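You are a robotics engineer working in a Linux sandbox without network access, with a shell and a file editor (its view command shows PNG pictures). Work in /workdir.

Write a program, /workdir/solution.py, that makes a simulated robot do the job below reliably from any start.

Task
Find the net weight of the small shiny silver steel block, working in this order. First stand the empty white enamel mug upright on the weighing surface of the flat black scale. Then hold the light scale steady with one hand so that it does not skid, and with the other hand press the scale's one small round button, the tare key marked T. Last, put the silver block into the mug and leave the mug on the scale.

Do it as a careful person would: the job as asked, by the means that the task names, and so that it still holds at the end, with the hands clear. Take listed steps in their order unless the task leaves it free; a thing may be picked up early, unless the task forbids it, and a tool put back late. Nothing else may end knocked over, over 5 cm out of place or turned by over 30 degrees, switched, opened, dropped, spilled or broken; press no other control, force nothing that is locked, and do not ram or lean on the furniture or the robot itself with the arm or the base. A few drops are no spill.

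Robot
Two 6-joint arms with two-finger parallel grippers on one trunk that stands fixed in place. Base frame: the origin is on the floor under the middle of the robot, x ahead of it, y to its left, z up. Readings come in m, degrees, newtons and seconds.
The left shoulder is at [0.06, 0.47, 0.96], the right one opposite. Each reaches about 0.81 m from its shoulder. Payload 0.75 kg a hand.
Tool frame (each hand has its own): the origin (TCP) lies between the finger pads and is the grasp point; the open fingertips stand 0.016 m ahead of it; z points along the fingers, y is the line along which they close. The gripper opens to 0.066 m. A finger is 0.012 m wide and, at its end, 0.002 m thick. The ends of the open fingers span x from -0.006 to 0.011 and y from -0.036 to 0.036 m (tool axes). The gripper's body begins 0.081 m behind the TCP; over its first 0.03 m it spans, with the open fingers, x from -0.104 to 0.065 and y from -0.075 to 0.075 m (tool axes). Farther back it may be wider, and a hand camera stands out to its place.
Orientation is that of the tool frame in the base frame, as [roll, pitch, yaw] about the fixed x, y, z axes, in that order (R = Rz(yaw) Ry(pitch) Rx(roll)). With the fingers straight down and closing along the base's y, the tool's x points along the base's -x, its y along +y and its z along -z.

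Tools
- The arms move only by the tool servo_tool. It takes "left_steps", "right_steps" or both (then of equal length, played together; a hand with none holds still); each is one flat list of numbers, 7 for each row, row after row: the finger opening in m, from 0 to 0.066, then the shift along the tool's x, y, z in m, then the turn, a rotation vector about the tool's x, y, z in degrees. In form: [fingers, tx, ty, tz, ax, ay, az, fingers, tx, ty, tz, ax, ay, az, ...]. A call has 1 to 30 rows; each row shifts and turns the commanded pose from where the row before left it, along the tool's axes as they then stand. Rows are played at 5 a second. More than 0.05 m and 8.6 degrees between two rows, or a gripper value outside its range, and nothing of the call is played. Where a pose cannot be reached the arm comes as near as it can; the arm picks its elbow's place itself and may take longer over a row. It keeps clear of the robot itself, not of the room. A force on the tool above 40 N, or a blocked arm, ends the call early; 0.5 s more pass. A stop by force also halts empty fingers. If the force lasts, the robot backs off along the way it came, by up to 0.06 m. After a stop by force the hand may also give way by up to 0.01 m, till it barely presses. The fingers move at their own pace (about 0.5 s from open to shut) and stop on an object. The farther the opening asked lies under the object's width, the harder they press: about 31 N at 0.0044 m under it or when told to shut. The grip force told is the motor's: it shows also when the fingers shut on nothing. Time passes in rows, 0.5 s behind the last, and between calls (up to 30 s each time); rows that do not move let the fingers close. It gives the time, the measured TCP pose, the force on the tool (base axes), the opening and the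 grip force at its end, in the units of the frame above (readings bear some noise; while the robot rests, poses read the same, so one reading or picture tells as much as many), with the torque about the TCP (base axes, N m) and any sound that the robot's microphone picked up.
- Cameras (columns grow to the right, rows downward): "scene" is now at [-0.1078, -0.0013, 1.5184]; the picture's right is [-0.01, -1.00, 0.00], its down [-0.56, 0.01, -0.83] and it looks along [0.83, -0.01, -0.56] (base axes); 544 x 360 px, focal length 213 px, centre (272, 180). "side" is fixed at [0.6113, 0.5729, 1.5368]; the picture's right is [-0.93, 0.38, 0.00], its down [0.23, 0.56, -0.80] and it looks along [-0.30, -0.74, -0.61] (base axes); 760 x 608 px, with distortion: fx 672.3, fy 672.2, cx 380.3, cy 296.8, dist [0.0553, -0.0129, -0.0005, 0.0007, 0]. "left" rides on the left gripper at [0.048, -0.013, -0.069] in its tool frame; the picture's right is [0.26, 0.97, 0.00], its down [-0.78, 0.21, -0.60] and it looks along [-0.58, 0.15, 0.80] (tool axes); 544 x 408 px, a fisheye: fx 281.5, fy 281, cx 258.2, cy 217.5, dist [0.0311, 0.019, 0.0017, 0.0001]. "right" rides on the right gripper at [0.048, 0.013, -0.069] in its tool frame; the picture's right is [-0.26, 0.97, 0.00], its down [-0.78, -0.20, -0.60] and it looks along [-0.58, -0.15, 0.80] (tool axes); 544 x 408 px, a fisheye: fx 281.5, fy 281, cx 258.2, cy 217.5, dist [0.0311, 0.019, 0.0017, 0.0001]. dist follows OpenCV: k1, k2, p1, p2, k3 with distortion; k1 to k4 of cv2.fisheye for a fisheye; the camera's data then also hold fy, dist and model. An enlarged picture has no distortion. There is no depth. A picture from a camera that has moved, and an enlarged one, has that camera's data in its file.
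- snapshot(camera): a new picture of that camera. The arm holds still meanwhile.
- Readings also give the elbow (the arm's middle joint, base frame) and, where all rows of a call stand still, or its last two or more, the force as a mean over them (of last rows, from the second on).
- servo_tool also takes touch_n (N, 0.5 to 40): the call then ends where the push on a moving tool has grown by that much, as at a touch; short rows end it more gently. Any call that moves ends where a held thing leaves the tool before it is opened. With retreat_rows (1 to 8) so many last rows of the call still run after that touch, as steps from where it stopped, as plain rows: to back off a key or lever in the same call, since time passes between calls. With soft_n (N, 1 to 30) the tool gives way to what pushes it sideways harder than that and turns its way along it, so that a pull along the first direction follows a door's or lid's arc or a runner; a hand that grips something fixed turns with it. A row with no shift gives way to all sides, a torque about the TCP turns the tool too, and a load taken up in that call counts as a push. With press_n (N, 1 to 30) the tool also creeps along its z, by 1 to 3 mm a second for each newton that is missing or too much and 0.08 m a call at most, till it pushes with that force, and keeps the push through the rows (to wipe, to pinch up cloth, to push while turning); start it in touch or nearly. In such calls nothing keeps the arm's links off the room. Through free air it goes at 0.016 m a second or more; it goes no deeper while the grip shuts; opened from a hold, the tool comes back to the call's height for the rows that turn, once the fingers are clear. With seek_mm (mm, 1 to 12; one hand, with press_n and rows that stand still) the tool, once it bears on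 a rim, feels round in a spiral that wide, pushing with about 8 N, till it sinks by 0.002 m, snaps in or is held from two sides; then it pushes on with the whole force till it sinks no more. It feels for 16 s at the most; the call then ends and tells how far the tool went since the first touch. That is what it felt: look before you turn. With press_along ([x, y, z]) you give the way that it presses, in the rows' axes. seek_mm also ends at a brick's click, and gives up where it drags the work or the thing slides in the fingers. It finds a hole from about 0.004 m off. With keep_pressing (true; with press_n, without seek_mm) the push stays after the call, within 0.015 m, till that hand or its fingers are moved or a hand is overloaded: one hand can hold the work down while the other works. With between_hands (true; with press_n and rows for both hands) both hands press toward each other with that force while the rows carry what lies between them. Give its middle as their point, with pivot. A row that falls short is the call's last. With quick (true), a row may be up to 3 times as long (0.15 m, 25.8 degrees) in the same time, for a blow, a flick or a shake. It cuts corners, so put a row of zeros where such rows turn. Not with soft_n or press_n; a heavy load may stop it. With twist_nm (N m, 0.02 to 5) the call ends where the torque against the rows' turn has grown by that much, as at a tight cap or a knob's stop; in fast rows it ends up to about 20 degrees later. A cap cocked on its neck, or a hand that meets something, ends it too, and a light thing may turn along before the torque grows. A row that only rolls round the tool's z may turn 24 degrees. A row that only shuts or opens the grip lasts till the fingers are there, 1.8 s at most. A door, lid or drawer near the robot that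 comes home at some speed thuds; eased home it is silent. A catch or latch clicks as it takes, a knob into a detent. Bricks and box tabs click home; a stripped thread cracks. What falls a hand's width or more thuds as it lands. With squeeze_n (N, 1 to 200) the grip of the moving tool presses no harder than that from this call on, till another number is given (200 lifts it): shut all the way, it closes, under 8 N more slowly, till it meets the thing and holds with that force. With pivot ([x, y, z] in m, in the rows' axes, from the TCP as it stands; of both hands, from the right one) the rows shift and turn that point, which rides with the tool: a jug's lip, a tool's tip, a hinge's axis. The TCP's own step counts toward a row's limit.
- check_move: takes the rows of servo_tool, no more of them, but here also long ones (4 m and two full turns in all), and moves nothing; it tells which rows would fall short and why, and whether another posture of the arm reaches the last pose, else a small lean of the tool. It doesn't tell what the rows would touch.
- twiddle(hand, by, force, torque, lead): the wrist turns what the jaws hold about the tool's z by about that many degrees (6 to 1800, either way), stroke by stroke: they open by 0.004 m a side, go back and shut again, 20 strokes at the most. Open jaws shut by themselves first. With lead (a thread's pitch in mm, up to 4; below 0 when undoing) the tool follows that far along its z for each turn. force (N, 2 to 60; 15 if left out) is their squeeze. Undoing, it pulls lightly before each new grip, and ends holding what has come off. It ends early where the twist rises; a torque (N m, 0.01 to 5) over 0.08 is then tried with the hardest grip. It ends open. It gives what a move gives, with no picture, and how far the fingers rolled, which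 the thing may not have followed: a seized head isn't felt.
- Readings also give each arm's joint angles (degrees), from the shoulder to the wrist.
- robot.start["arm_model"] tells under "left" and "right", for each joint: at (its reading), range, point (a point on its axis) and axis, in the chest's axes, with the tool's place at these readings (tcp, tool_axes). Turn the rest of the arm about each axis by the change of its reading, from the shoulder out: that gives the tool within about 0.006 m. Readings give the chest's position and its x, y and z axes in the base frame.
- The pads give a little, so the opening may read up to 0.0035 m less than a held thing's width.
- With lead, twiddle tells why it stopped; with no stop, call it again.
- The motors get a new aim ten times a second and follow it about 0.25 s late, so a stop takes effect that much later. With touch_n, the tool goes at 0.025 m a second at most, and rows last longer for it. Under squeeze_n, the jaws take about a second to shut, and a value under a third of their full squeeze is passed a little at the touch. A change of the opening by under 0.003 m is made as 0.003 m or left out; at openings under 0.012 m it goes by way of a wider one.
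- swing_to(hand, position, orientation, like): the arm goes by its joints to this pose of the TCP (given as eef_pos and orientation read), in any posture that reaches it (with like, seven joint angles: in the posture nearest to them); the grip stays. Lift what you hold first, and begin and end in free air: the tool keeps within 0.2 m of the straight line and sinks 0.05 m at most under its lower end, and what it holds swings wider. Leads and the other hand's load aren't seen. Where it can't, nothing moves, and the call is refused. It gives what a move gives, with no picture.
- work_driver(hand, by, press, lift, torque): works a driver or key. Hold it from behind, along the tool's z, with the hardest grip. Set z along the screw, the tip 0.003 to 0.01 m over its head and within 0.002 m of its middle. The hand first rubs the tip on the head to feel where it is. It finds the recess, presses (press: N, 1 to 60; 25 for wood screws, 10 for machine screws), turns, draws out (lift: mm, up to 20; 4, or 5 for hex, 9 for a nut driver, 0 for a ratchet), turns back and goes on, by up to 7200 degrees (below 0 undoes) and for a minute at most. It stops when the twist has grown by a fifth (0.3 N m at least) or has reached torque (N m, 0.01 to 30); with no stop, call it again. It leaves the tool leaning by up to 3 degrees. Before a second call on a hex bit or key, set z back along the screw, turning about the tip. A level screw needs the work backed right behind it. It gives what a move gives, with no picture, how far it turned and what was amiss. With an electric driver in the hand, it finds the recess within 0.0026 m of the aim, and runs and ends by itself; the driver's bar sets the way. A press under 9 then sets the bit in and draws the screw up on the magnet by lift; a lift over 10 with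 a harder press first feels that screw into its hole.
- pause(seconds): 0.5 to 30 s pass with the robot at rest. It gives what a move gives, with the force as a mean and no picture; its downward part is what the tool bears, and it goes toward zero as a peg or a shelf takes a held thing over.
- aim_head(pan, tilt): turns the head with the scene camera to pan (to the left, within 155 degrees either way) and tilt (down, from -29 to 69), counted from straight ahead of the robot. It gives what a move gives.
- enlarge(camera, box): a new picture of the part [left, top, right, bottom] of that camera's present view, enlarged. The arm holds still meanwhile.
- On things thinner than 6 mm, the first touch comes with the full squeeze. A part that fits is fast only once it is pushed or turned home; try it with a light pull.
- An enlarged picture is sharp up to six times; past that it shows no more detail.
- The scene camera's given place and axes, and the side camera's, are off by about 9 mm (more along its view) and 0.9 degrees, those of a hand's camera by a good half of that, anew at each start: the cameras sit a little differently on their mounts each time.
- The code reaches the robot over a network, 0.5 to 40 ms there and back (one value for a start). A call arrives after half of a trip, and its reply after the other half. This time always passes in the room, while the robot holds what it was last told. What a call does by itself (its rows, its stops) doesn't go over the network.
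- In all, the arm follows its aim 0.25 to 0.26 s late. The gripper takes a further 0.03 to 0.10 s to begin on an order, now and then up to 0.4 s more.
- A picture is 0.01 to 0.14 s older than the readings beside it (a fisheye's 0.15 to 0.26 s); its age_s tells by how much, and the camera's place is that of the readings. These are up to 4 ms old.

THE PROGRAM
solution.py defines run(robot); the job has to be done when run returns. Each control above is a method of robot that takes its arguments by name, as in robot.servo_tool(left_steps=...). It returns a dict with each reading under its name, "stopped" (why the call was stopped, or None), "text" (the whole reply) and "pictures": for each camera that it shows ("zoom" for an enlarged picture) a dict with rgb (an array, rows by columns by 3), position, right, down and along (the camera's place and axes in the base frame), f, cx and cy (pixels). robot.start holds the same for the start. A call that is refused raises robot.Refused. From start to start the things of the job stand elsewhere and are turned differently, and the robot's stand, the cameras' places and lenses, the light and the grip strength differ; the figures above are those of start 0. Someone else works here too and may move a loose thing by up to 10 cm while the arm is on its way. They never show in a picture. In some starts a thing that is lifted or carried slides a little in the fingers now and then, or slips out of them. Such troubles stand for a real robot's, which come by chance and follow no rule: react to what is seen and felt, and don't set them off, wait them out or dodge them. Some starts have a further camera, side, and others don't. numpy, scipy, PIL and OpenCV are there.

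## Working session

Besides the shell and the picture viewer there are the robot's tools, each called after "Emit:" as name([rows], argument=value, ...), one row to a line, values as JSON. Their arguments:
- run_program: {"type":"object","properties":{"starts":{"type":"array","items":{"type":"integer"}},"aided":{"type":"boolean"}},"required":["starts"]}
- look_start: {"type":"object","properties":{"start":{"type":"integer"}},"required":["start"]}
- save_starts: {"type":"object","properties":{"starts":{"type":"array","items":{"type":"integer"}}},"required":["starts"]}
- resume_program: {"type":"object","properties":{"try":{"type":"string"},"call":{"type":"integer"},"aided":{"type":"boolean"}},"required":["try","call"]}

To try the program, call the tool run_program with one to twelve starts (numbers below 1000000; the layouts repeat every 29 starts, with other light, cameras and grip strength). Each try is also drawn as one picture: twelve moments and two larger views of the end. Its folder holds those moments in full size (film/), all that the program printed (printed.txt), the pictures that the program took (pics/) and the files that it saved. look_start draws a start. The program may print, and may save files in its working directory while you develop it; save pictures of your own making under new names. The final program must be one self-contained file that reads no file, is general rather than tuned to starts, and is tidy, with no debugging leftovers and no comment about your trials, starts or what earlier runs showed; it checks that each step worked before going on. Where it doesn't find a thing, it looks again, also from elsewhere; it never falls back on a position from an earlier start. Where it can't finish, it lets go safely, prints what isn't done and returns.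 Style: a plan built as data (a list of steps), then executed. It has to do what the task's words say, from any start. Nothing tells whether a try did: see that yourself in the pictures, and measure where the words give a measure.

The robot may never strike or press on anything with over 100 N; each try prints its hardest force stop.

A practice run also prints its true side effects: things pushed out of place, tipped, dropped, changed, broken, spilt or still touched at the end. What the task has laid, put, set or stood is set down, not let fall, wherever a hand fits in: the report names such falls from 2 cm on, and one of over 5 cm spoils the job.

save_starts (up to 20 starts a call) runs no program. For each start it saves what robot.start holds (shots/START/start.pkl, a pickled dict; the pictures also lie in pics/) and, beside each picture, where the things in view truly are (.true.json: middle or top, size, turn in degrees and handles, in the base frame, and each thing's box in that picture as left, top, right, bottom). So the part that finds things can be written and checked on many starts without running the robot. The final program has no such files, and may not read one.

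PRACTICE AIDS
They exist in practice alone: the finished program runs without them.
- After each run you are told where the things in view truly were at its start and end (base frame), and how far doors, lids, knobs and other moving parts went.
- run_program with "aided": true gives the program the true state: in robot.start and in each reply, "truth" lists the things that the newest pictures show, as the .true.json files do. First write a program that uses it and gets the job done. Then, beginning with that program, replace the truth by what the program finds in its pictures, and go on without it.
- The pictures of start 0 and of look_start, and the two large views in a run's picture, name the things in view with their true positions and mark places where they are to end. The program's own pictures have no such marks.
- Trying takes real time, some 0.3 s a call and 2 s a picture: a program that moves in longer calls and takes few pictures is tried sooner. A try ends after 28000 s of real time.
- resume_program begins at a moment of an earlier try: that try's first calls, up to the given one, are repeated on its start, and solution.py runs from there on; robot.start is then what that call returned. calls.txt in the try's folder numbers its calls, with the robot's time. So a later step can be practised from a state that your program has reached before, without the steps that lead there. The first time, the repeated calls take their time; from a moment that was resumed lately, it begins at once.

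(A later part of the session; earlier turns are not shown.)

Emit:
run_program(starts=[20,23,34,39,30,47], aided=true)

```text
start 20: the program ran to its end; ended at 211 s after 140 calls; force stops 0; side effects: none; picture: runs/021_start20/film.png
truly, at the start (base frame, m): enamel mug middle [0.348, -0.019, 0.94], turned -170.0 degrees; parts scale pan top [0.503, 0.217, 0.918], turned 11.0 degrees; parts scale middle [0.506, 0.199, 0.909], turned 11.0 degrees; parts scale tare button middle [0.577, 0.125, 0.919], slid to -0.0 (shut 0.0, open 0.002); steel spacer block middle [0.344, 0.098, 0.907], turned 107.0 degrees; wire splice with sleeve middle [0.4, -0.55, 0.907], turned 100.0 degrees; tinned lug on a board middle [0.4, -0.37, 0.911], turned -90.0 degrees; dial gauge plunger middle [0.55, -0.29, 1.054], slid to -0.0 (shut 0.0, open 0.03); solder spool middle [0.5, -0.403, 0.914], turned -90.0 degrees; dial gauge stand middle [0.563, -0.29, 0.995], turned -90.0 degrees; tapper spindle middle [0.46, -0.81, 1.06], slid to 0.0 (shut 0.0, open 0.012); finishing rag middle [0.533, 0.364, 0.902], its own corners [[0.613, 0.328, 0.901], [0.609, 0.328, 0.903], [0.46, 0.331, 0.901], [0.457, 0.334, 0.901]], 55% lying open; tapper crank middle [0.46, -0.869, 1.151], turned to 0.0 degrees (shut 0.0, open 4320.0); powder coated bracket middle [0.34, 0.55, 0.917], turned 100.0 degrees; paint shaker switch middle [0.654, 0.11, 0.929], turned to -0.0 degrees (shut 0.0, open 50.0)
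truly, at the end (base frame, m): enamel mug middle [0.476, 0.227, 0.958], turned -164.0 degrees; parts scale pan top [0.503, 0.217, 0.918], turned 11.0 degrees; parts scale middle [0.506, 0.199, 0.909], turned 11.0 degrees; parts scale tare button middle [0.577, 0.125, 0.919], slid to -0.0 (shut 0.0, open 0.002); steel spacer block middle [0.492, 0.23, 0.929], turned 151.0 degrees; powder coated bracket middle [0.34, 0.55, 0.917], turned 100.0 degrees; wire splice with sleeve middle [0.4, -0.55, 0.907], turned 100.0 degrees; tinned lug on a board middle [0.4, -0.37, 0.911], turned -90.0 degrees; gummed carburetor middle [0.42, 0.65, 0.926], turned 105.0 degrees; solder spool middle [0.5, -0.403, 0.914], turned -90.0 degrees; dial gauge plunger middle [0.55, -0.29, 1.054], slid to -0.0 (shut 0.0, open 0.03); finishing rag middle [0.533, 0.364, 0.902], its own corners [[0.613, 0.328, 0.901], [0.609, 0.328, 0.903], [0.46, 0.331, 0.901], [0.457, 0.334, 0.901]], 55% lying open; tapper spindle middle [0.46, -0.81, 1.06], slid to 0.0 (shut 0.0, open 0.012); dial gauge stand middle [0.563, -0.29, 0.995], turned -90.0 degrees
truly, parts that move: parts scale tare button slides from 0 (shut) to 2 (open) mm: -0 at the start, -0 to 2 on the way, -0 at the end; dial gauge plunger slides from 0 (shut) to 30 (open) mm: -0 at the start, -0 to -0 on the way, -0 at the end; tapper spindle slides from 0 (shut) to 12 (open) mm: 0 at the start, 0 to 0 on the way, 0 at the end; tapper crank turns from 0 (shut) to 4320 (open) degrees: 0 at the start, 0 to 0 on the way, 0 at the end; paint shaker switch turns from 0 (shut) to 50 (open) degrees: -0 at the start, -0 to -0 on the way, -0 at the end; paint shaker cradle turns from -40 (shut) to 40 (open) degrees: -40 at the start, -40 to -40 on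 the way, -40 at the end; ultrasonic cleaner switch turns from 0 (shut) to 50 (open) degrees: -0 at the start, -0 to -0 on the way, -0 at the end; tape drawer slides from 0 (shut) to 328 (open) mm: 0 at the start, 0 to 0 on the way, 0 at the end
Done; the display shows a net weight of 140 g.

start 23: the program ran to its end; ended at 221 s after 151 calls; force stops 0; side effects: none; picture: runs/021_start23/film.png
truly, at the start (base frame, m): enamel mug middle [0.4, -0.243, 0.94], turned -142.0 degrees; parts scale pan top [0.531, 0.067, 0.918], turned -96.0 degrees; parts scale middle [0.513, 0.069, 0.909], turned -96.0 degrees; hydraulic shop press middle [-2.18, -0.62, 0.765], turned 90.0 degrees; parts scale tare button middle [0.422, 0.022, 0.919], slid to -0.0 (shut 0.0, open 0.002); steel spacer block middle [0.303, -0.13, 0.907], turned -23.0 degrees; dial gauge plunger middle [0.55, -0.44, 1.054], slid to -0.0 (shut 0.0, open 0.03); finishing rag middle [0.533, 0.214, 0.902], its own corners [[0.613, 0.178, 0.901], [0.609, 0.178, 0.903], [0.46, 0.181, 0.901], [0.457, 0.184, 0.901]], 55% lying open; powder coated bracket middle [0.34, 0.4, 0.917], turned 100.0 degrees; tinned lug on a board middle [0.4, -0.52, 0.911], turned -90.0 degrees; dial gauge stand middle [0.563, -0.44, 0.995], turned -90.0 degrees; soldering iron lead middle [0.624, -0.294, 0.906]
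truly, at the end (base frame, m): enamel mug middle [0.532, 0.077, 0.958], turned 148.0 degrees; parts scale pan top [0.531, 0.067, 0.918], turned -96.0 degrees; parts scale middle [0.513, 0.069, 0.909], turned -96.0 degrees; hydraulic shop press middle [-2.18, -0.62, 0.765], turned 90.0 degrees; parts scale tare button middle [0.422, 0.022, 0.919], slid to -0.0 (shut 0.0, open 0.002); steel spacer block middle [0.561, 0.063, 0.942], turned 164.0 degrees; powder coated bracket middle [0.34, 0.4, 0.917], turned 100.0 degrees; gummed carburetor middle [0.42, 0.5, 0.926], turned 105.0 degrees; tinned lug on a board middle [0.4, -0.52, 0.911], turned -90.0 degrees; dial gauge plunger middle [0.55, -0.44, 1.054], slid to -0.0 (shut 0.0, open 0.03); solder spool middle [0.5, -0.553, 0.914], turned -90.0 degrees; wire splice with sleeve middle [0.4, -0.7, 0.907], turned 100.0 degrees; dial gauge stand middle [0.563, -0.44, 0.995], turned -90.0 degrees; rusty coat hook middle [0.4, 0.75, 0.919], turned 110.0 degrees
truly, parts that move: parts scale tare button slides from 0 (shut) to 2 (open) mm: -0 at the start, -0 to 1.3 on the way, -0 at the end; dial gauge plunger slides from 0 (shut) to 30 (open) mm: -0 at the start, -0 to -0 on the way, -0 at the end; paint shaker switch turns from 0 (shut) to 50 (open) degrees: -0 at the start, -0 to -0 on the way, -0 at the end; paint shaker cradle turns from -40 (shut) to 40 (open) degrees: -40 at the start, -40 to -40 on the way, -40 at the end; tape drawer slides from 0 (shut) to 328 (open) mm: 0 at the start, 0 to 0 on the way, 0 at the end; screwdriver drawer slides from 0 (shut) to 328 (open) mm: -0 at the start, -0 to -0 on the way, -0 at the end; soldering station dial turns from 0 (shut) to 200 (open) degrees: 0 at the start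, 0 to 0 on the way, 0 at the end; ultrasonic cleaner switch turns from 0 (shut) to 50 (open) degrees: -0 at the start, -0 to -0 on the way, -0 at the end
Done; the display shows a net weight of 140 g.

start 34: the program ran to its end; ended at 295 s after 203 calls; force stops 0; side effects: none; picture: runs/021_start34/film.png
truly, at the start (base frame, m): enamel mug middle [0.436, 0.097, 0.94], turned 95.0 degrees; parts scale pan top [0.549, 0.311, 0.918], turned -3.0 degrees; parts scale middle [0.548, 0.293, 0.909], turned -3.0 degrees; hydraulic shop press middle [-2.18, -0.37, 0.765], turned 90.0 degrees; parts scale tare button middle [0.598, 0.204, 0.919], slid to -0.0 (shut 0.0, open 0.002); steel spacer block middle [0.311, 0.262, 0.907], turned 94.0 degrees; wire splice with sleeve middle [0.4, -0.45, 0.907], turned 100.0 degrees; tapper spindle middle [0.46, -0.71, 1.06], slid to 0.0 (shut 0.0, open 0.012); tinned lug on a board middle [0.4, -0.27, 0.911], turned -90.0 degrees; tapper crank middle [0.46, -0.769, 1.151], turned to 0.0 degrees (shut 0.0, open 4320.0); solder spool middle [0.5, -0.303, 0.914], turned -90.0 degrees; dial gauge plunger middle [0.55, -0.19, 1.054], slid to -0.0 (shut 0.0, open 0.03); marker drawer middle [0.476, -0.548, 0.765], slid to 0.0 (shut 0.0, open 0.328); dial gauge stand middle [0.563, -0.19, 0.995], turned -90.0 degrees
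truly, at the end (base frame, m): enamel mug middle [0.539, 0.306, 0.958], turned 110.0 degrees; parts scale pan top [0.547, 0.273, 0.918], turned -3.0 degrees; parts scale middle [0.546, 0.255, 0.909], turned -3.0 degrees; hydraulic shop press middle [-2.18, -0.37, 0.765], turned 90.0 degrees; parts scale tare button middle [0.597, 0.166, 0.919], slid to -0.0 (shut 0.0, open 0.002); steel spacer block middle [0.555, 0.293, 0.929], turned -177.0 degrees; wire splice with sleeve middle [0.4, -0.45, 0.907], turned 100.0 degrees; powder coated bracket middle [0.34, 0.65, 0.917], turned 100.0 degrees; tapper spindle middle [0.46, -0.71, 1.06], slid to 0.0 (shut 0.0, open 0.012); tinned lug on a board middle [0.4, -0.27, 0.911], turned -90.0 degrees; tapper crank middle [0.46, -0.769, 1.151], turned to 0.0 degrees (shut 0.0, open 4320.0); finishing rag middle [0.532, 0.463, 0.902], its own corners [[0.613, 0.428, 0.901], [0.609, 0.429, 0.903], [0.452, 0.433, 0.902], [0.457, 0.431, 0.901]], 55% lying open; gummed carburetor middle [0.42, 0.75, 0.926], turned 105.0 degrees; solder spool middle [0.5, -0.303, 0.914], turned -90.0 degrees; dial gauge plunger middle [0.55, -0.19, 1.054], slid to -0.0 (shut 0.0, open 0.03)
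truly, parts that move: parts scale tare button slides from 0 (shut) to 2 (open) mm: -0 at the start, -0 to 2 on the way, -0 at the end; tapper spindle slides from 0 (shut) to 12 (open) mm: 0 at the start, 0 to 0 on the way, 0 at the end; tapper crank turns from 0 (shut) to 4320 (open) degrees: 0 at the start, 0 to 0 on the way, 0 at the end; dial gauge plunger slides from 0 (shut) to 30 (open) mm: -0 at the start, -0 to -0 on the way, -0 at the end; marker drawer slides from 0 (shut) to 328 (open) mm: 0 at the start, 0 to 0 on the way, 0 at the end; paint shaker switch turns from 0 (shut) to 50 (open) degrees: -0 at the start, -0 to -0 on the way, -0 at the end; paint shaker cradle turns from -40 (shut) to 40 (open) degrees: -40 at the start, -40 to -40 on the way, -40 at the end; ultrasonic cleaner switch turns from 0 (shut) to 50 (open) degrees: -0 at the start, -0 to -0 on the way, -0 at the end
Trying to hold the scale and press its tare key: the scale is not where it was
Done; the display could not be read.

start 39: the program ran to its end; ended at 104 s after 78 calls; force stops 0; side effects: none; picture: runs/021_start39/film.png
truly, at the start (base frame, m): enamel mug middle [0.429, -0.018, 0.94], turned -54.0 degrees; parts scale pan top [0.524, 0.265, 0.918], turned -105.0 degrees; parts scale middle [0.507, 0.27, 0.909], turned -105.0 degrees; parts scale tare button middle [0.41, 0.239, 0.919], slid to -0.0 (shut 0.0, open 0.002); steel spacer block middle [0.327, 0.115, 0.907], turned 71.0 degrees; wire splice with sleeve middle [0.4, -0.45, 0.907], turned 100.0 degrees; tapper spindle middle [0.46, -0.71, 1.06], slid to 0.0 (shut 0.0, open 0.012); tinned lug on a board middle [0.4, -0.27, 0.911], turned -90.0 degrees; tapper crank middle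 [0.46, -0.769, 1.151], turned to 0.0 degrees (shut 0.0, open 4320.0); solder spool middle [0.5, -0.303, 0.914], turned -90.0 degrees; dial gauge plunger middle [0.55, -0.19, 1.054], slid to -0.0 (shut 0.0, open 0.03); finishing rag middle [0.533, 0.464, 0.902], its own corners [[0.613, 0.428, 0.901], [0.609, 0.428, 0.903], [0.46, 0.431, 0.901], [0.457, 0.434, 0.901]], 55% lying open; marker drawer middle [0.476, -0.548, 0.765], slid to 0.0 (shut 0.0, open 0.328); dial gauge stand middle [0.563, -0.19, 0.995], turned -90.0 degrees; powder coated bracket middle [0.34, 0.65, 0.917], turned 100.0 degrees
truly, at the end (base frame, m): enamel mug middle [0.535, 0.257, 0.958], turned 17.0 degrees; parts scale pan top [0.521, 0.248, 0.918], turned -106.0 degrees; parts scale middle [0.503, 0.253, 0.909], turned -106.0 degrees; parts scale tare button middle [0.406, 0.223, 0.919], slid to -0.0 (shut 0.0, open 0.002); steel spacer block middle [0.327, 0.115, 0.907], turned 71.0 degrees; wire splice with sleeve middle [0.4, -0.45, 0.907], turned 100.0 degrees; powder coated bracket middle [0.34, 0.65, 0.917], turned 100.0 degrees; tinned lug on a board middle [0.4, -0.27, 0.911], turned -90.0 degrees; tapper crank middle [0.46, -0.769, 1.151], turned to 0.0 degrees (shut 0.0, open 4320.0); finishing rag middle [0.533, 0.464, 0.902], its own corners [[0.613, 0.428, 0.901], [0.609, 0.428, 0.903], [0.46, 0.431, 0.901], [0.457, 0.434, 0.901]], 55% lying open; gummed carburetor middle [0.42, 0.75, 0.926], turned 105.0 degrees; solder spool middle [0.5, -0.303, 0.914], turned -90.0 degrees; dial gauge plunger middle [0.55, -0.19, 1.054], slid to -0.0 (shut 0.0, open 0.03)
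truly, parts that move: parts scale tare button slides from 0 (shut) to 2 (open) mm: -0 at the start, -0 to -0 on the way, -0 at the end; tapper spindle slides from 0 (shut) to 12 (open) mm: 0 at the start, 0 to 0 on the way, 0 at the end; tapper crank turns from 0 (shut) to 4320 (open) degrees: 0 at the start, 0 to 0 on the way, 0 at the end; dial gauge plunger slides from 0 (shut) to 30 (open) mm: -0 at the start, -0 to -0 on the way, -0 at the end; marker drawer slides from 0 (shut) to 328 (open) mm: 0 at the start, 0 to 0 on the way, 0 at the end; paint shaker switch turns from 0 (shut) to 50 (open) degrees: -0 at the start, -0 to -0 on the way, -0 at the end; paint shaker cradle turns from -40 (shut) to 40 (open) degrees: -40 at the start, -40 to -40 on the way, -40 at the end; ultrasonic cleaner switch turns from 0 (shut) to 50 (open) degrees: -0 at the start, -0 to -0 on the way, -0 at the end
Trying to have the scale within reach of both hands: the scale is not where it was
Trying to hold the scale and press its tare key: the two hands can't both reach the scale
Trying to hold the scale and press its tare key: the two hands can't both reach the scale
Trying to hold the scale and press its tare key: the two hands can't both reach the scale
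Trying to hold the scale and press its tare key: the two hands can't both reach the scale
Trying to hold the scale and press its tare key: the two hands can't both reach the scale
Trying to hold the scale and press its tare key: the two hands can't both reach the scale
Not done: hold the scale and press its tare key; put the block into the mug

start 30: the program ran to its end; ended at 287 s after 180 calls; force stops 0; side effects: none; picture: runs/021_start30/film.png
truly, at the start (base frame, m): enamel mug middle [0.344, -0.073, 0.94], turned -110.0 degrees; parts scale pan top [0.528, 0.196, 0.918], turned -25.0 degrees; parts scale middle [0.52, 0.18, 0.909], turned -25.0 degrees; parts scale tare button middle [0.534, 0.079, 0.919], slid to -0.0 (shut 0.0, open 0.002); steel spacer block middle [0.356, 0.212, 0.907], turned -150.0 degrees; wire splice with sleeve middle [0.4, -0.55, 0.907], turned 100.0 degrees; tinned lug on a board middle [0.4, -0.37, 0.911], turned -90.0 degrees; dial gauge plunger middle [0.55, -0.29, 1.054], slid to -0.0 (shut 0.0, open 0.03); solder spool middle [0.5, -0.403, 0.914], turned -90.0 degrees; dial gauge stand middle [0.563, -0.29, 0.995], turned -90.0 degrees; tapper spindle middle [0.46, -0.81, 1.06], slid to 0.0 (shut 0.0, open 0.012); finishing rag middle [0.533, 0.364, 0.902], its own corners [[0.613, 0.328, 0.901], [0.609, 0.328, 0.903], [0.46, 0.331, 0.901], [0.457, 0.334, 0.901]], 55% lying open; paint shaker switch middle [0.654, 0.11, 0.929], turned to -0.0 degrees (shut 0.0, open 50.0); powder coated bracket middle [0.34, 0.55, 0.917], turned 100.0 degrees
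truly, at the end (base frame, m): enamel mug middle [0.542, 0.221, 0.958], turned 25.0 degrees; parts scale pan top [0.528, 0.196, 0.918], turned -25.0 degrees; parts scale middle [0.521, 0.179, 0.909], turned -25.0 degrees; parts scale tare button middle [0.534, 0.078, 0.919], slid to -0.0 (shut 0.0, open 0.002); steel spacer block middle [0.518, 0.208, 0.937], turned -82.0 degrees; powder coated bracket middle [0.34, 0.55, 0.917], turned 100.0 degrees; wire splice with sleeve middle [0.4, -0.55, 0.907], turned 100.0 degrees; tinned lug on a board middle [0.4, -0.37, 0.911], turned -90.0 degrees; gummed carburetor middle [0.42, 0.65, 0.926], turned 105.0 degrees; solder spool middle [0.5, -0.403, 0.914], turned -90.0 degrees; dial gauge plunger middle [0.55, -0.29, 1.054], slid to -0.0 (shut 0.0, open 0.03); finishing rag middle [0.532, 0.363, 0.902], its own corners [[0.613, 0.328, 0.901], [0.609, 0.329, 0.903], [0.452, 0.333, 0.902], [0.457, 0.331, 0.901]], 55% lying open; tapper spindle middle [0.46, -0.81, 1.06], slid to 0.0 (shut 0.0, open 0.012); dial gauge stand middle [0.563, -0.29, 0.995], turned -90.0 degrees
truly, parts that move: parts scale tare button slides from 0 (shut) to 2 (open) mm: -0 at the start, -0 to 1.2 on the way, -0 at the end; dial gauge plunger slides from 0 (shut) to 30 (open) mm: -0 at the start, -0 to -0 on the way, -0 at the end; tapper spindle slides from 0 (shut) to 12 (open) mm: 0 at the start, 0 to 0 on the way, 0 at the end; paint shaker switch turns from 0 (shut) to 50 (open) degrees: -0 at the start, -0 to -0 on the way, -0 at the end; paint shaker cradle turns from -40 (shut) to 40 (open) degrees: -40 at the start, -40 to -40 on the way, -40 at the end; ultrasonic cleaner switch turns from 0 (shut) to 50 (open) degrees: -0 at the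 start, -0 to -0 on the way, -0 at the end; tape drawer slides from 0 (shut) to 328 (open) mm: 0 at the start, 0 to 0 on the way, 0 at the end; screwdriver drawer slides from 0 (shut) to 328 (open) mm: -0 at the start, -0 to -0 on the way, -0 at the end
Trying to stand the mug on the scale: the mug is not where it was
Done; the display shows a net weight of 140 g.

start 47: the program ran to its end; ended at 253 s after 162 calls; force stops 0; side effects: none; picture: runs/021_start47/film.png
truly, at the start (base frame, m): enamel mug middle [0.441, -0.182, 0.94], turned -120.0 degrees; parts scale pan top [0.539, 0.027, 0.918], turned 155.0 degrees; parts scale middle [0.547, 0.043, 0.909], turned 155.0 degrees; parts scale tare button middle [0.534, 0.144, 0.919], slid to -0.0 (shut 0.0, open 0.002); steel spacer block middle [0.373, 0.083, 0.907], turned -39.0 degrees; dial gauge plunger middle [0.6, -0.34, 1.054], slid to -0.0 (shut 0.0, open 0.03); tinned lug on a board middle [0.45, -0.42, 0.911], turned -90.0 degrees
truly, at the end (base frame, m): enamel mug middle [0.516, 0.018, 0.958], turned 180.0 degrees; parts scale pan top [0.539, 0.027, 0.918], turned 155.0 degrees; parts scale middle [0.547, 0.043, 0.909], turned 155.0 degrees; parts scale tare button middle [0.534, 0.144, 0.919], slid to -0.0 (shut 0.0, open 0.002); steel spacer block middle [0.546, 0.006, 0.942], turned 134.0 degrees; powder coated bracket middle [0.39, 0.5, 0.917], turned 100.0 degrees; tinned lug on a board middle [0.45, -0.42, 0.911], turned -90.0 degrees; gummed carburetor middle [0.47, 0.6, 0.926], turned 105.0 degrees; wire splice with sleeve middle [0.45, -0.6, 0.907], turned 100.0 degrees; dial gauge plunger middle [0.6, -0.34, 1.054], slid to -0.0 (shut 0.0, open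 0.03); solder spool middle [0.55, -0.453, 0.914], turned -90.0 degrees; dial gauge stand middle [0.613, -0.34, 0.995], turned -90.0 degrees; finishing rag middle [0.583, 0.314, 0.902], its own corners [[0.663, 0.278, 0.901], [0.659, 0.278, 0.903], [0.51, 0.281, 0.901], [0.507, 0.284, 0.901]], 55% lying open
truly, parts that move: parts scale tare button slides from 0 (shut) to 2 (open) mm: -0 at the start, -0 to 1.2 on the way, -0 at the end; dial gauge plunger slides from 0 (shut) to 30 (open) mm: -0 at the start, -0 to -0 on the way, -0 at the end; paint shaker switch turns from 0 (shut) to 50 (open) degrees: -0 at the start, -0 to -0 on the way, -0 at the end; screwdriver drawer slides from 0 (shut) to 328 (open) mm: -0 at the start, -0 to -0 on the way, -0 at the end; soldering station dial turns from 0 (shut) to 200 (open) degrees: 0 at the start, 0 to 0 on the way, 0 at the end; paint shaker cradle turns from -40 (shut) to 40 (open) degrees: -40 at the start, -40 to -40 on the way, -40 at the end; tape drawer slides from 0 (shut) to 328 (open) mm: 0 at the start, 0 to 0 on the way, 0 at the end; ultrasonic cleaner switch turns from 0 (shut) to 50 (open) degrees: -0 at the start, -0 to -0 on the way, -0 at the end
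Done; the display shows a net weight of 140 g.
```

```bash
cd /workdir; ./nv runs/021_start39 | grep -v grip | head -14 | cut -c1-100; for s in 34 30 47 23; do echo == $s; ./nv runs/021_start$s | grep -E 'READ|SETBACK|FAILED' | cut -c1-110; done; python3 - <<'E'
import pickle
for s in (39,34):
    log=pickle.load(open('/workdir/runs/021_start%d/log.pkl'%s,'rb'))
    print([(i+1,k['camera'][0]) for i,(n,t,k,r) in enumerate(log) if n in('snapshot','enlarge')][:30 if s==34 else 9])
E
```

```text
 9 3.8 SURVEY scale [15.3 13.3 0. ] 0.4 mug [14.5 10.7 -0.2] 6.0 block [13.9 12.7 1.4] -0.9 end 1.0
 15 10.2 MEASURE l scale ok scale [-1.3 -0.5 -1.5] 0.7 mug [-2.1 -3.2 -1.7] 6.0 block [-2.7 -1.2 -0.
 21 16.6 MEASURE l scale FAILED scale [-1.3 -0.5 -1.5] 0.7 mug [-2.1 -3.2 -1.7] 6.0 block [-2.7 -1.2
 21 16.6 SETBACK the scale is not where it was
 29 22.3 SURVEY scale [15.4 13.3 0. ] 0.4 mug [14.6 10.6 -0.2] 6.0 block [14. 12.7 1.3] -0.9 end 3.1
 35 28.7 MEASURE l scale ok scale [-1. -0.4 -1.4] 0.5 mug [-1.8 -3.1 -1.6] 6.0 block [-2.3 -0.9 -0. 
 41 35.1 MEASURE l scale FAILED scale [-1. -0.4 -1.4] 0.5 mug [-1.8 -3.1 -1.6] 6.0 block [-2.3 -0.9 
 59 52.8 SURVEY scale [14.8 12.7 0. ] 0.5 mug [13.2 10.5 -0.2] 6.0 block [13. 12.4 1.3] -0.8 end 4.6
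 65 59.6 MEASURE l scale ok scale [-0.6 -0.4 -1.6] 0.7 mug [-2.2 -2.6 -1.9] 6.0 block [-2.4 -0.7 -0.
 71 64.5 MEASURE l mug ok scale [-0.6 -0.4 -1.6] 0.7 mug [-1. -2.9 -1. ] 6.0 block [-2.4 -0.7 -0.3] 
 77 72.0 MEASURE l mug ok scale [-0.6 -0.4 -1.6] 0.7 mug [-0.6 -3.4 0.2] 6.0 block [-2.4 -0.7 -0.3] 
101 98.9 SURVEY scale [14.4 12.4 0. ] 0.4 mug [15.9 13. -0.4] 3.0 block [12.4 12.2 1.2] -3.5 end 6.3
101 98.9 plan Tare inf left False
101 98.9 SETBACK the two hands can't both reach the scale
== 34
111 115.5 READ press r False miss [ 1.4 5. -0.1] bear 9.9 F [13.7, 20.5, 11.8] scale [546. 255. 918.]
117 121.4 MEASURE l scale FAILED scale [-1.7 -0.6 -4.5] -0.4 mug [-0.7 0.3 -3.1] -82.1 block [-1.3 3.4 -4.5] -
117 121.4 SETBACK the scale is not where it was
160 171.2 READ press r False miss [ 2.6 2.8 -0.9] bear 9.0 F [5.8, 8.0, 10.7] scale [546. 255. 918.]
166 177.1 MEASURE l scale FAILED scale [-0.6 -0.1 -2.9] -0.7 mug [-0.4 -0.3 -1.7] -82.1 block [-0.1 3.7 -2.9] 
171 182.9 READ hold False w 0.0 bear 8.9 scale [546. 255. 918.]
174 186.3 READ press l True miss [ 0.9 -0.7 0.2] bear -1.9 F [7.4, -3.7, 10.9] scale [546. 255. 918.]
176 188.5 READ hold False w 0.0 bear 8.9 scale [546. 255. 918.]
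199 216.2 READ weigh 0 scale [546. 255. 918.]
272 289.1 READ weigh None scale [546. 255. 918.]
== 30
 27 24.2 MEASURE l mug FAILED scale [-0.1 0.5 -7.3] -0.1 mug [-23.1 75.1 -6.9] 3.0 block [-0.9 -1.3 -6.4] -1.9
 27 24.2 SETBACK the mug is not where it was
149 175.4 READ hold True w 0.0422 bear -10.9 scale [520. 180. 918.]
153 180.0 READ press r True miss [ 2. -0.9 -1.4] bear -2.5 F [-4.4, -7.0, 5.7] scale [521. 179. 918.]
155 182.1 READ hold True w 0.0389 bear -10.7 scale [521. 179. 918.]
179 210.8 READ weigh 0 scale [521. 179. 918.]
244 280.7 READ weigh 140 scale [521. 179. 918.]
== 47
 85 92.5 READ hold True w 0.0429 bear -17.0 scale [547. 43. 918.]
 89 97.0 READ press l True miss [-0.3 0.3 -2.8] bear -3.2 F [5.8, -3.7, 8.0] scale [547. 43. 918.]
 91 99.2 READ hold True w 0.0426 bear -17.0 scale [547. 43. 918.]
109 120.0 READ weigh 0 scale [547. 43. 918.]
213 247.4 READ weigh 140 scale [547. 43. 918.]
== 23
116 128.2 READ press l False miss [ 0.5 -0.4 0.3] bear 11.0 F [4.1, -4.7, 22.9] scale [513. 69. 918.]
128 142.1 READ hold False w 0.0 bear 11.0 scale [513. 69. 918.]
132 146.6 READ press r True miss [-0.8 -0.5 -0.9] bear -1.8 F [4.3, 3.0, 6.9] scale [513. 69. 918.]
134 148.7 READ hold False w 0.0 bear 11.0 scale [513. 69. 918.]
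145 162.4 READ weigh 0 scale [513. 69. 918.]
202 219.8 READ weigh 140 scale [513. 69. 918.]
[(4, 's'), (5, 's'), (13, 'l'), (19, 'l'), (25, 's'), (33, 'l'), (39, 'l'), (55, 's'), (63, 'l')]
[(4, 's'), (5, 's'), (13, 'l'), (19, 'l'), (35, 's'), (43, 'l'), (49, 'l'), (55, 'l'), (75, 's'), (82, 'l'), (91, 'r'), (97, 'r'), (115, 'l'), (124, 's'), (131, 'l'), (140, 'r'), (146, 'r'), (164, 'l'), (183, 's'), (187, 's'), (191, 'l'), (197, 'l'), (203, 's'), (210, 'l'), (216, 'l'), (223, 'l'), (236, 'l'), (247, 's'), (254, 's'), (258, 'l')]
```

```bash
cd /workdir && ls && wc -l src/*.py && cat src/p4_job.py
```

```text
cal.py
counter
data.py
dev.py
disp.pkl
e1.py
e10.py
e2.py
e3.py
e4.py
e5.py
e6.py
e7.py
e8.py
e9.py
ed.py
exp2.py
explib.py
fstat.py
hm.py
kin.py
lag.py
lagstat.py
layouts.png
lib.py
mk
mont.py
nv
o1.py
o2.py
o3.py
o4.py
o5.py
old
pics
pv.py
runs
shots
solution.py
src
start0
t1.py
t2.py
t3.py
t4.py
t5.py
t6.py
t7.py
t8.py
t9.py
tr.py
truth.py
v0.py
v1.py
v2.py
v3.py
v4.py
v5.py
v6.py
v7.py
vcore.py
zm.py
  403 src/p1_vision.py
  276 src/p2_arm.py
  334 src/p3_bench.py
  415 src/p4_job.py
 1428 total


# --------------------------------------------------------------------------------------------- job

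HEAD_AIMS = ((5, 46), (-20, 50), (30, 50))
LIGHT_SQUEEZE = 2

Load = namedtuple("Load", "arm move origin")


class Job:
    """The steps of the job, and the looking and handling that they are made of."""

    def __init__(self, robot):
        self.robot, self.bench = robot, Bench()
        self.arms = [Arm(robot, side) for side in SHOULDERS]
        self.head_aim = self.overview = self.scale_for_head = self.load = self.net_weight = None
        self.poor_looks = []
        self.scale_checked = self.tared = self.block_lifted = self.block_released = False

    # Looking with the head.

    def turn_head(self, aim):
        if aim != self.head_aim:
            self.robot.aim_head(pan=aim[0], tilt=aim[1])
            self.head_aim, self.overview = aim, self.robot.snapshot(camera="scene")["pictures"]["scene"]

    def head_view(self, points):
        """An enlarged picture from the head that takes in the points."""
        pixels = View(self.overview, camera_of(self.overview)).project(points)
        full = np.array(self.overview["rgb"].shape[1::-1])
        half = full / 2 * np.clip((np.ptp(pixels, axis=0) / full).max(), 1 / 6, 1)
        middle = np.clip((pixels.min(axis=0) + pixels.max(axis=0)) / 2, half, full - half)
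        picture = self.robot.enlarge(camera="scene", box=[*map(float, [*middle - half, *middle + half])])["pictures"]["zoom"]
        return View(picture, camera_of(picture))

    def survey(self):
        """Finds the scale, the mug, the clutter and the block afresh, with the arms out of the way."""
        self.stand_back()
        for aim in HEAD_AIMS:
            self.turn_head(aim)
            view = self.head_view(WORK_MIDDLE + box_points([-0.2, -0.36, 0], [0.27, 0.36, 0]))
            self.scale_for_head = self.find_scale(view, WORK_MIDDLE, WORK_SPAN)
            if self.scale_for_head:
                break
        else:
            self.search("scale", self.find_scale)
        if not self.find_mug(view, WORK_MIDDLE, WORK_SPAN):
            self.search("mug", self.find_mug)
        self.bench.map_clutter(self.bench.masked(view, "scale", "mug"))
        self.find_block(view, WORK_MIDDLE, WORK_SPAN)

    def find_scale(self, view, middle, span):
        """Returns the scale's pose as the view had it, and sets the view's camera right by the scale lying level."""
        found = locate(view, SCALE, middle + UP * SCALE_SIZE[2], span, rise=0.015, tilt=0.012)
        if found:
            seen = self.bench.right_way_round(view, found.pose)
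            self.bench.poses["scale"] = level([*seen.p[:2], BENCH_Z + SCALE_SIZE[2]], seen.yaw)
            view.camera = self.bench.poses["scale"] * seen.inverse() * view.camera
            return seen

    def find_mug(self, view, middle, span):
        bench = self.bench
        for ground in (bench.z + SCALE_SIZE[2], bench.z):
            found = locate(view, MUG, np.array([*middle[:2], ground + MUG_HEIGHT]), span)
            if found and (ground == bench.z or bench.on_scale(found.pose.p)):
                known = bench.poses.get("mug")
                unmoved = known is not None and ground > bench.z and apart(known.p, found.pose.p) < 0.04
                bench.poses["mug"] = level(found.pose.p, known.yaw if unmoved else handle_bearing(view, found.pose.p))
                return True
        return False

    def find_block(self, view, middle, span):
        """Seeks the block on the bench, flat or on a side, and then on the scale."""
        bench, scale = self.bench, self.bench.poses["scale"]
        bench.poses.pop("block", None)
        places = ((BLOCKS_ON_BENCH, bench.masked(view, "mug", "scale"), np.array([*middle[:2], bench.z]), span),
                  (BLOCKS_ON_SCALE, bench.masked(view, "mug"), scale.p, (0.12, 0.12)))
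        for kinds, rest, ground, around in places:
            for kind in kinds:
                found = locate(rest, kind, ground + UP * kind.size[2], around)
                if found and bench.on_scale(found.pose.p) == (kinds is BLOCKS_ON_SCALE) and bench.clutter_gap(found.pose.p[None])[0] > 0.015:
                    bench.poses["block"], bench.kinds["block"] = level(found.pose.p, found.pose.yaw), kind
                    return True
        return False

    def weigh(self):
        """The grams that the display shows to the head or else to a hand; None if neither can read it."""
        bench, grams = self.bench, None
        if self.scale_for_head:
            grams = read_display(self.head_view(self.scale_for_head(SCALE_DISPLAY + box_points(-0.04, [0.04] * 3))), self.scale_for_head)
        for _ in range(3):
            if grams is not None:
                break
            display = bench.poses["scale"](SCALE_DISPLAY)
            arm = self.nearest_arm(display)
            self.look_from_above(arm, display, 0.17)
            view = self.measure(arm, "scale")
            grams = read_display(view, bench.poses["scale"]) if view else None
            if grams is None:
                self.poor_looks.append((display, arm.camera.p))
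        return grams

    # Looking with a hand.

    def poor_places(self, target):
        """The places from which a camera has looked at this spot in vain."""
        return [place for spot, place in self.poor_looks if apart(spot, target) < 0.025]

    def look_from_above(self, arm, target, distance):
        pose = plan_view(self.bench, arm, target, distance, self.poor_places(target))
        if pose is None:
            raise Setback(f"the {arm.side} hand can't get a view of its work")
        arm.travel(pose, WIDE)

    def search(self, name, find):
        """Looks for a thing from above, spot by spot."""
        for x, y in ((0.42, 0.1), (0.6, 0.15), (0.45, 0.3), (0.42, -0.12), (0.58, -0.12)):
            arm, spot = self.arms[int(y < 0)], np.array([x, y, BENCH_Z])
            self.stand_back(but=arm)
            self.look_from_above(arm, spot, 0.25)
            if find(arm.view(), spot, (0.16, 0.16)):
                return
        raise Setback(f"the {name} was not found")

    def measure(self, arm, name, other=None):
        """Measures the scale, if it shows, and the named thing with the hand's camera; returns the view or None."""
        bench, view = self.bench, arm.view()
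        if other:
            for points in (*finger_points(other.width), HAND_BODIES[other.side]):
                view.hide(other.pose(points))
        if self.load:
            view.hide((arm.pose * self.load.move.grip.inverse())(box_points([-0.024, -0.019, -0.019], [0.024, 0.019, 0.004])))
        seen = {"scale"} if self.measure_scale(arm, view, name == "scale") else set()
        for thing in sorted({name, "mug"} - {"scale"}):
            known, kind, rise = bench.poses[thing], bench.kinds[thing], 0.004
            if "scale" in seen:
                known = level([*known.p[:2], bench.ground(known.p) + kind.size[2]], known.yaw)
                rise = 0.001 + 0.01 * apart(known.p, bench.poses["scale"].p)
            found = relocate(view, kind, known, rise, 0.005)
            if found:
                bench.poses[thing] = level(found.pose.p, (found.pose if thing == "block" else known).yaw)
                seen.add(thing)
        if name in seen:
            return view
        self.poor_looks.append((bench.poses[name].p, arm.camera.p))

    def measure_scale(self, arm, view, needed):
        """The scale lies level, so a good sight of it also tells how the hand truly leans."""
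        bench, known = self.bench, self.bench.poses["scale"]
        clear = bench.masked(view, "mug")
        found = relocate(clear, SCALE, known, 0.004, arm.lean_doubt())
        if found and found.count > 0.45 * len(SCALE.edges[0].points):
            found = fit(clear, SCALE.edges, bench.right_way_round(clear, found.pose), [0.02] * 3 + [0.1] * 3, (5, 3, 3))
            arm.learn_lean(found, found.pose.yaw + np.sin(2 * (known.yaw - found.pose.yaw)) / 2)
            found = found._replace(pose=arm.camera * view.camera.inverse() * found.pose)
            view.camera = clear.camera = arm.camera
        elif not (found and needed):
            return False
        scale = fit(clear, SCALE.edges, level(found.pose.p, found.pose.yaw), [0.01, 0.01, 0.004, 0.001, 0.001, 0.02], (8, 5, 3)).pose
        bench.shift(scale.p - known.p)
        bench.poses["scale"] = level(scale.p, scale.yaw)
        return True

    def inspect(self, arm, name):
        self.look_from_above(arm, self.bench.poses[name].p, 0.22 if name == "scale" else 0.17)
        view = self.measure(arm, name)
        if not view:
            raise Setback(f"the {name} is not where it was")
        return view

    def close_in(self, arm, name, relative, hover=HOVER, other=None):
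        """Hovers near a pose that is given in a thing's frame, measures the thing again and returns the pose.

        If the thing was missed from here before and yet found in the same spot, the earlier measure stands.
        """
        known = self.bench.poses[name]
        arm.travel(backed_off(known * relative, hover), None if self.load else WIDE)
        blind = any(apart(place, arm.camera.p) < 0.025 for place in self.poor_places(known.p))
        if not (self.measure(arm, name, other) or blind):
            raise Setback(f"the {name} is not where it was")
        goal = self.bench.poses[name] * relative
        if apart(goal.p, known(relative.p)) > 0.02:
            raise Setback(f"the {name} has been moved")
        return goal

    # Handling.

    def pick(self, name, move):
        arm = move.arm
        goal = self.close_in(arm, name, move.grip)
        arm.grip(move.opening)
        if arm.approach(goal) > 0.005:
            raise Setback(f"the fingers met something on their way to the {name}")
        arm.grip(0)
        self.load = Load(arm, move, goal)
        self.check_load(name)

    def check_load(self, name):
        arm, move, _ = self.load
        if not -0.0045 < arm.width - move.width < 0.008:
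            raise Setback(f"the {name} is not in the fingers")

    def carry(self, name):
        """Takes the load low over the bench to its goal and stands it there."""
        arm, move, origin = self.load
        goal = self.bench.poses["scale"] * move.goal
        carry_z = self.bench.z + 0.045 + self.bench.kinds[name].size[2] + move.grip.p[2]
        start, end = (pose.shifted(UP * (carry_z - pose.p[2])) for pose in (origin, goal))
        for station in (start, *arm.between(start, end, 0.02)[::-4][::-1]):
            arm.nudge(station, pace=0.02)
            self.check_load(name)
        self.set_down(goal)
        self.bench.poses[name] = goal * move.grip.inverse()

    def set_down(self, goal):
        arm, move, _ = self.load
        arm.approach(goal.shifted(-0.002 * UP))
        self.load = None
        arm.grip(min(move.width + 0.024, WIDE))

    def choose_arm(self, name, plan, destination, bearable):
        """The arm that is to move a thing. If that is hard for both, one first brings it within the other's reach."""
        move = min((plan(self.bench, arm) for arm in self.arms), key=lambda m: m.cost)
        taker = self.nearest_arm(destination)
        giver = self.other(taker)
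        if move.cost < bearable or plan_hand_over(self.bench, giver, name, taker).cost + bearable / 3 >= move.cost:
            return move.arm if move.cost < np.inf else taker
        self.stand_back(but=giver)
        self.inspect(giver, "scale")
        self.inspect(giver, name)
        self.pick(name, feasible(plan_hand_over(self.bench, giver, name, taker), f"the {name} is out of reach"))
        self.carry(name)
        return taker

    def fetch(self, name, plan, destination, bearable):
        """Picks a thing up by the grip that the plan for its way needs."""
        arm = self.choose_arm(name, plan, destination, bearable)
        self.stand_back(but=arm)
        self.inspect(arm, "scale")
        self.inspect(arm, name)
        self.pick(name, feasible(plan(self.bench, arm), f"the {name} can't be brought to its place"))

    def other(self, arm):
        return self.arms[arm is self.arms[0]]

    def nearest_arm(self, place):
        return min(self.arms, key=lambda arm: apart(arm.shoulder, place))

    def stand_back(self, but=None):
        """Lets go of everything, with what is still held put back where it came from, and parks the arms."""
        if self.load and self.load.arm.width > 0.002:
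            self.load.arm.travel(backed_off(self.load.origin, 0.02), pace=0.02)
            self.set_down(self.load.origin)
        self.load = None
        for arm in self.arms:
            if arm is not but:
                if arm.squeeze != FULL_SQUEEZE:
                    arm.grip(WIDE)
                arm.park()

    # The steps.

    def scale_in_reach(self):
        return self.scale_checked or max(way_into_reach(self.bench, arm)[0] for arm in self.arms) < -0.012

    def bring_scale(self):
        """Pushes the scale a little way over if it is too far for one of the hands."""
        bench = self.bench
        arm = self.nearest_arm(bench.poses["scale"].p)
        self.inspect(arm, "scale")
        if way_into_reach(bench, self.other(arm))[0] > 0:
            push = plan_push(bench, arm, self.other(arm))
            if push.cost < np.inf:
                start = self.close_in(arm, "scale", push.start)
                arm.grip(0)
                arm.approach(start)
                self.scale_checked = True
                for part in (0.3, 0.55, 0.8, 1, 0.6):
                    arm.nudge(start.shifted(part * bench.poses["scale"].R @ push.way), pace=0.005)
        self.scale_checked = True

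    def mug_stands(self):
        off = self.bench.poses["scale"].inverse()(self.bench.poses["mug"].p) - SCALE_PAN
        return np.abs(off[:2]).max() < 0.028

    def stand_mug(self):
        self.fetch("mug", plan_mug_to_pan, self.bench.poses["scale"](SCALE_PAN), bearable=4)
        self.tared = self.tared and self.block_released
        self.carry("mug")

    def is_tared(self):
        return self.tared

    def tare(self):
        bench, trouble = self.bench, "the two hands can't both reach the scale"
        plan = feasible(min((plan_tare(bench, arm, self.other(arm)) for arm in self.arms), key=lambda p: p.cost), trouble)
        holder, presser = plan.holder, plan.presser
        self.inspect(presser, "scale")
        for_presser = bench.poses["scale"].p
        presser.park()
        self.inspect(holder, "scale")
        plan = feasible(plan_tare(bench, holder, presser), trouble)
        self.begin_hold(plan)
        if apart(for_presser, bench.poses["scale"].p) < 0.025:
            bench.shift(for_presser - bench.poses["scale"].p)
        key = self.close_in(presser, "scale", plan.press, other=holder)
        if not self.mug_stands():
            raise Setback("the mug has been moved")
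        presser.grip(0)
        if presser.approach(key.shifted(0.01 * UP), stages=(0.018, 0.005, 0)) > 0.005:
            raise Setback("the hand met something on its way to the key")
        if plan.pinched:
            holder.grip(0, LIGHT_SQUEEZE)
        self.check_hold(plan)
        clicked = presser.press(key, 0.02, until_click=True)
        presser.nudge(key.shifted(0.015 * UP))
        self.check_hold(plan)
        if plan.pinched:
            holder.grip(WIDE)
        presser.park()
        self.survey()
        grams = self.weigh()
        self.tared = clicked if grams is None else abs(grams) <= 1
        if not self.tared:
            raise Setback(f"the display shows {grams} g" if clicked else "the key did not click")

    def begin_hold(self, plan):
        """Presses the fingertips on the scale's margin, or sets the open fingers astride its corner."""
        holder = plan.holder
        hold = self.close_in(holder, "scale", plan.hold)
        if plan.pinched:
            if holder.approach(hold) > 0.005:
                raise Setback("the fingers met something on their way to the scale's corner")
            holder.settle()
        else:
            holder.grip(0)
            if holder.approach(hold.shifted(0.005 * UP), stages=(0.02, 0.006, 0)) > 0.005:
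                raise Setback("the fingers met something on their way to the scale")
            holder.press(hold, 0.009)

    def check_hold(self, plan):
        holder = plan.holder
        holder.take(self.robot.pause(seconds=0.5))
        if not (0.02 < holder.width < WIDE - 0.003 if plan.pinched else holder.bearing_on > 0.004):
            raise Setback("the fingers don't hold the scale")

    def block_is_in(self):
        """The block is in the mug if it was let go there, or is seen nowhere on the scale, and weighs on it."""
        bench = self.bench
        if not self.block_lifted:
            return False
        self.net_weight = self.weigh()
        if self.net_weight is None:
            return self.block_released
        if self.net_weight > 50 and not self.block_released:
            self.find_block(self.inspect(self.nearest_arm(bench.poses["mug"].p), "mug"), bench.poses["scale"].p, (0.01, 0.01))
            return "block" not in bench.poses
        return self.net_weight > 50

    def put_block(self):
        bench, self.block_released = self.bench, False
        if "block" not in bench.poses:
            self.search("block", self.find_block)
        self.fetch("block", plan_block_to_mug, bench.poses["mug"].p, bearable=12)
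        arm, move, _ = self.load
        self.block_lifted = True
        goal = self.close_in(arm, "mug", move.goal, hover=MUG_HOVER)
        self.check_load("block")
        if arm.approach(goal, stages=(0.055, 0.03, 0.01, 0)) > 0.015:
            raise Setback("the block did not go into the mug")
        self.check_load("block")
        self.load = None
        arm.grip(arm.width + RELEASE_PLAY)
        self.block_released = True
        arm.go(backed_off(arm.aim, 0.03), pace=0.01)


def feasible(plan, trouble):
    if plan.cost == np.inf:
        raise Setback(trouble)
    return plan


Step = namedtuple("Step", "words do done tries")

PLAN = [
    Step("have the scale within reach of both hands", Job.bring_scale, Job.scale_in_reach, 3),
    Step("stand the mug on the scale", Job.stand_mug, Job.mug_stands, 7),
    Step("hold the scale and press its tare key", Job.tare, Job.is_tared, 6),
    Step("put the block into the mug", Job.put_block, Job.block_is_in, 7),
]


def run(robot):
    """Looks at the bench, takes the first step of the plan that is not done, and looks again."""
    job, tried, left = Job(robot), Counter(), PLAN
    for _ in range(sum(step.tries for step in PLAN)):
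        try:
            job.survey()
            left = list(dropwhile(lambda step: step.done(job), PLAN))
            if not left or tried[left[0]] == left[0].tries:
                break
            tried[left[0]] += 1
            left[0].do(job)
        except (Setback, robot.Refused) as trouble:
            print(f"Trying to {left[0].words}: {trouble}")
    try:
        job.stand_back()
    except (Setback, robot.Refused) as trouble:
        print(f"Standing back: {trouble}")
    if left:
        print("Not done:", "; ".join(step.words for step in left))
    else:
        print("Done; the display", "could not be read." if job.net_weight is None else f"shows a net weight of {job.net_weight} g.")
```

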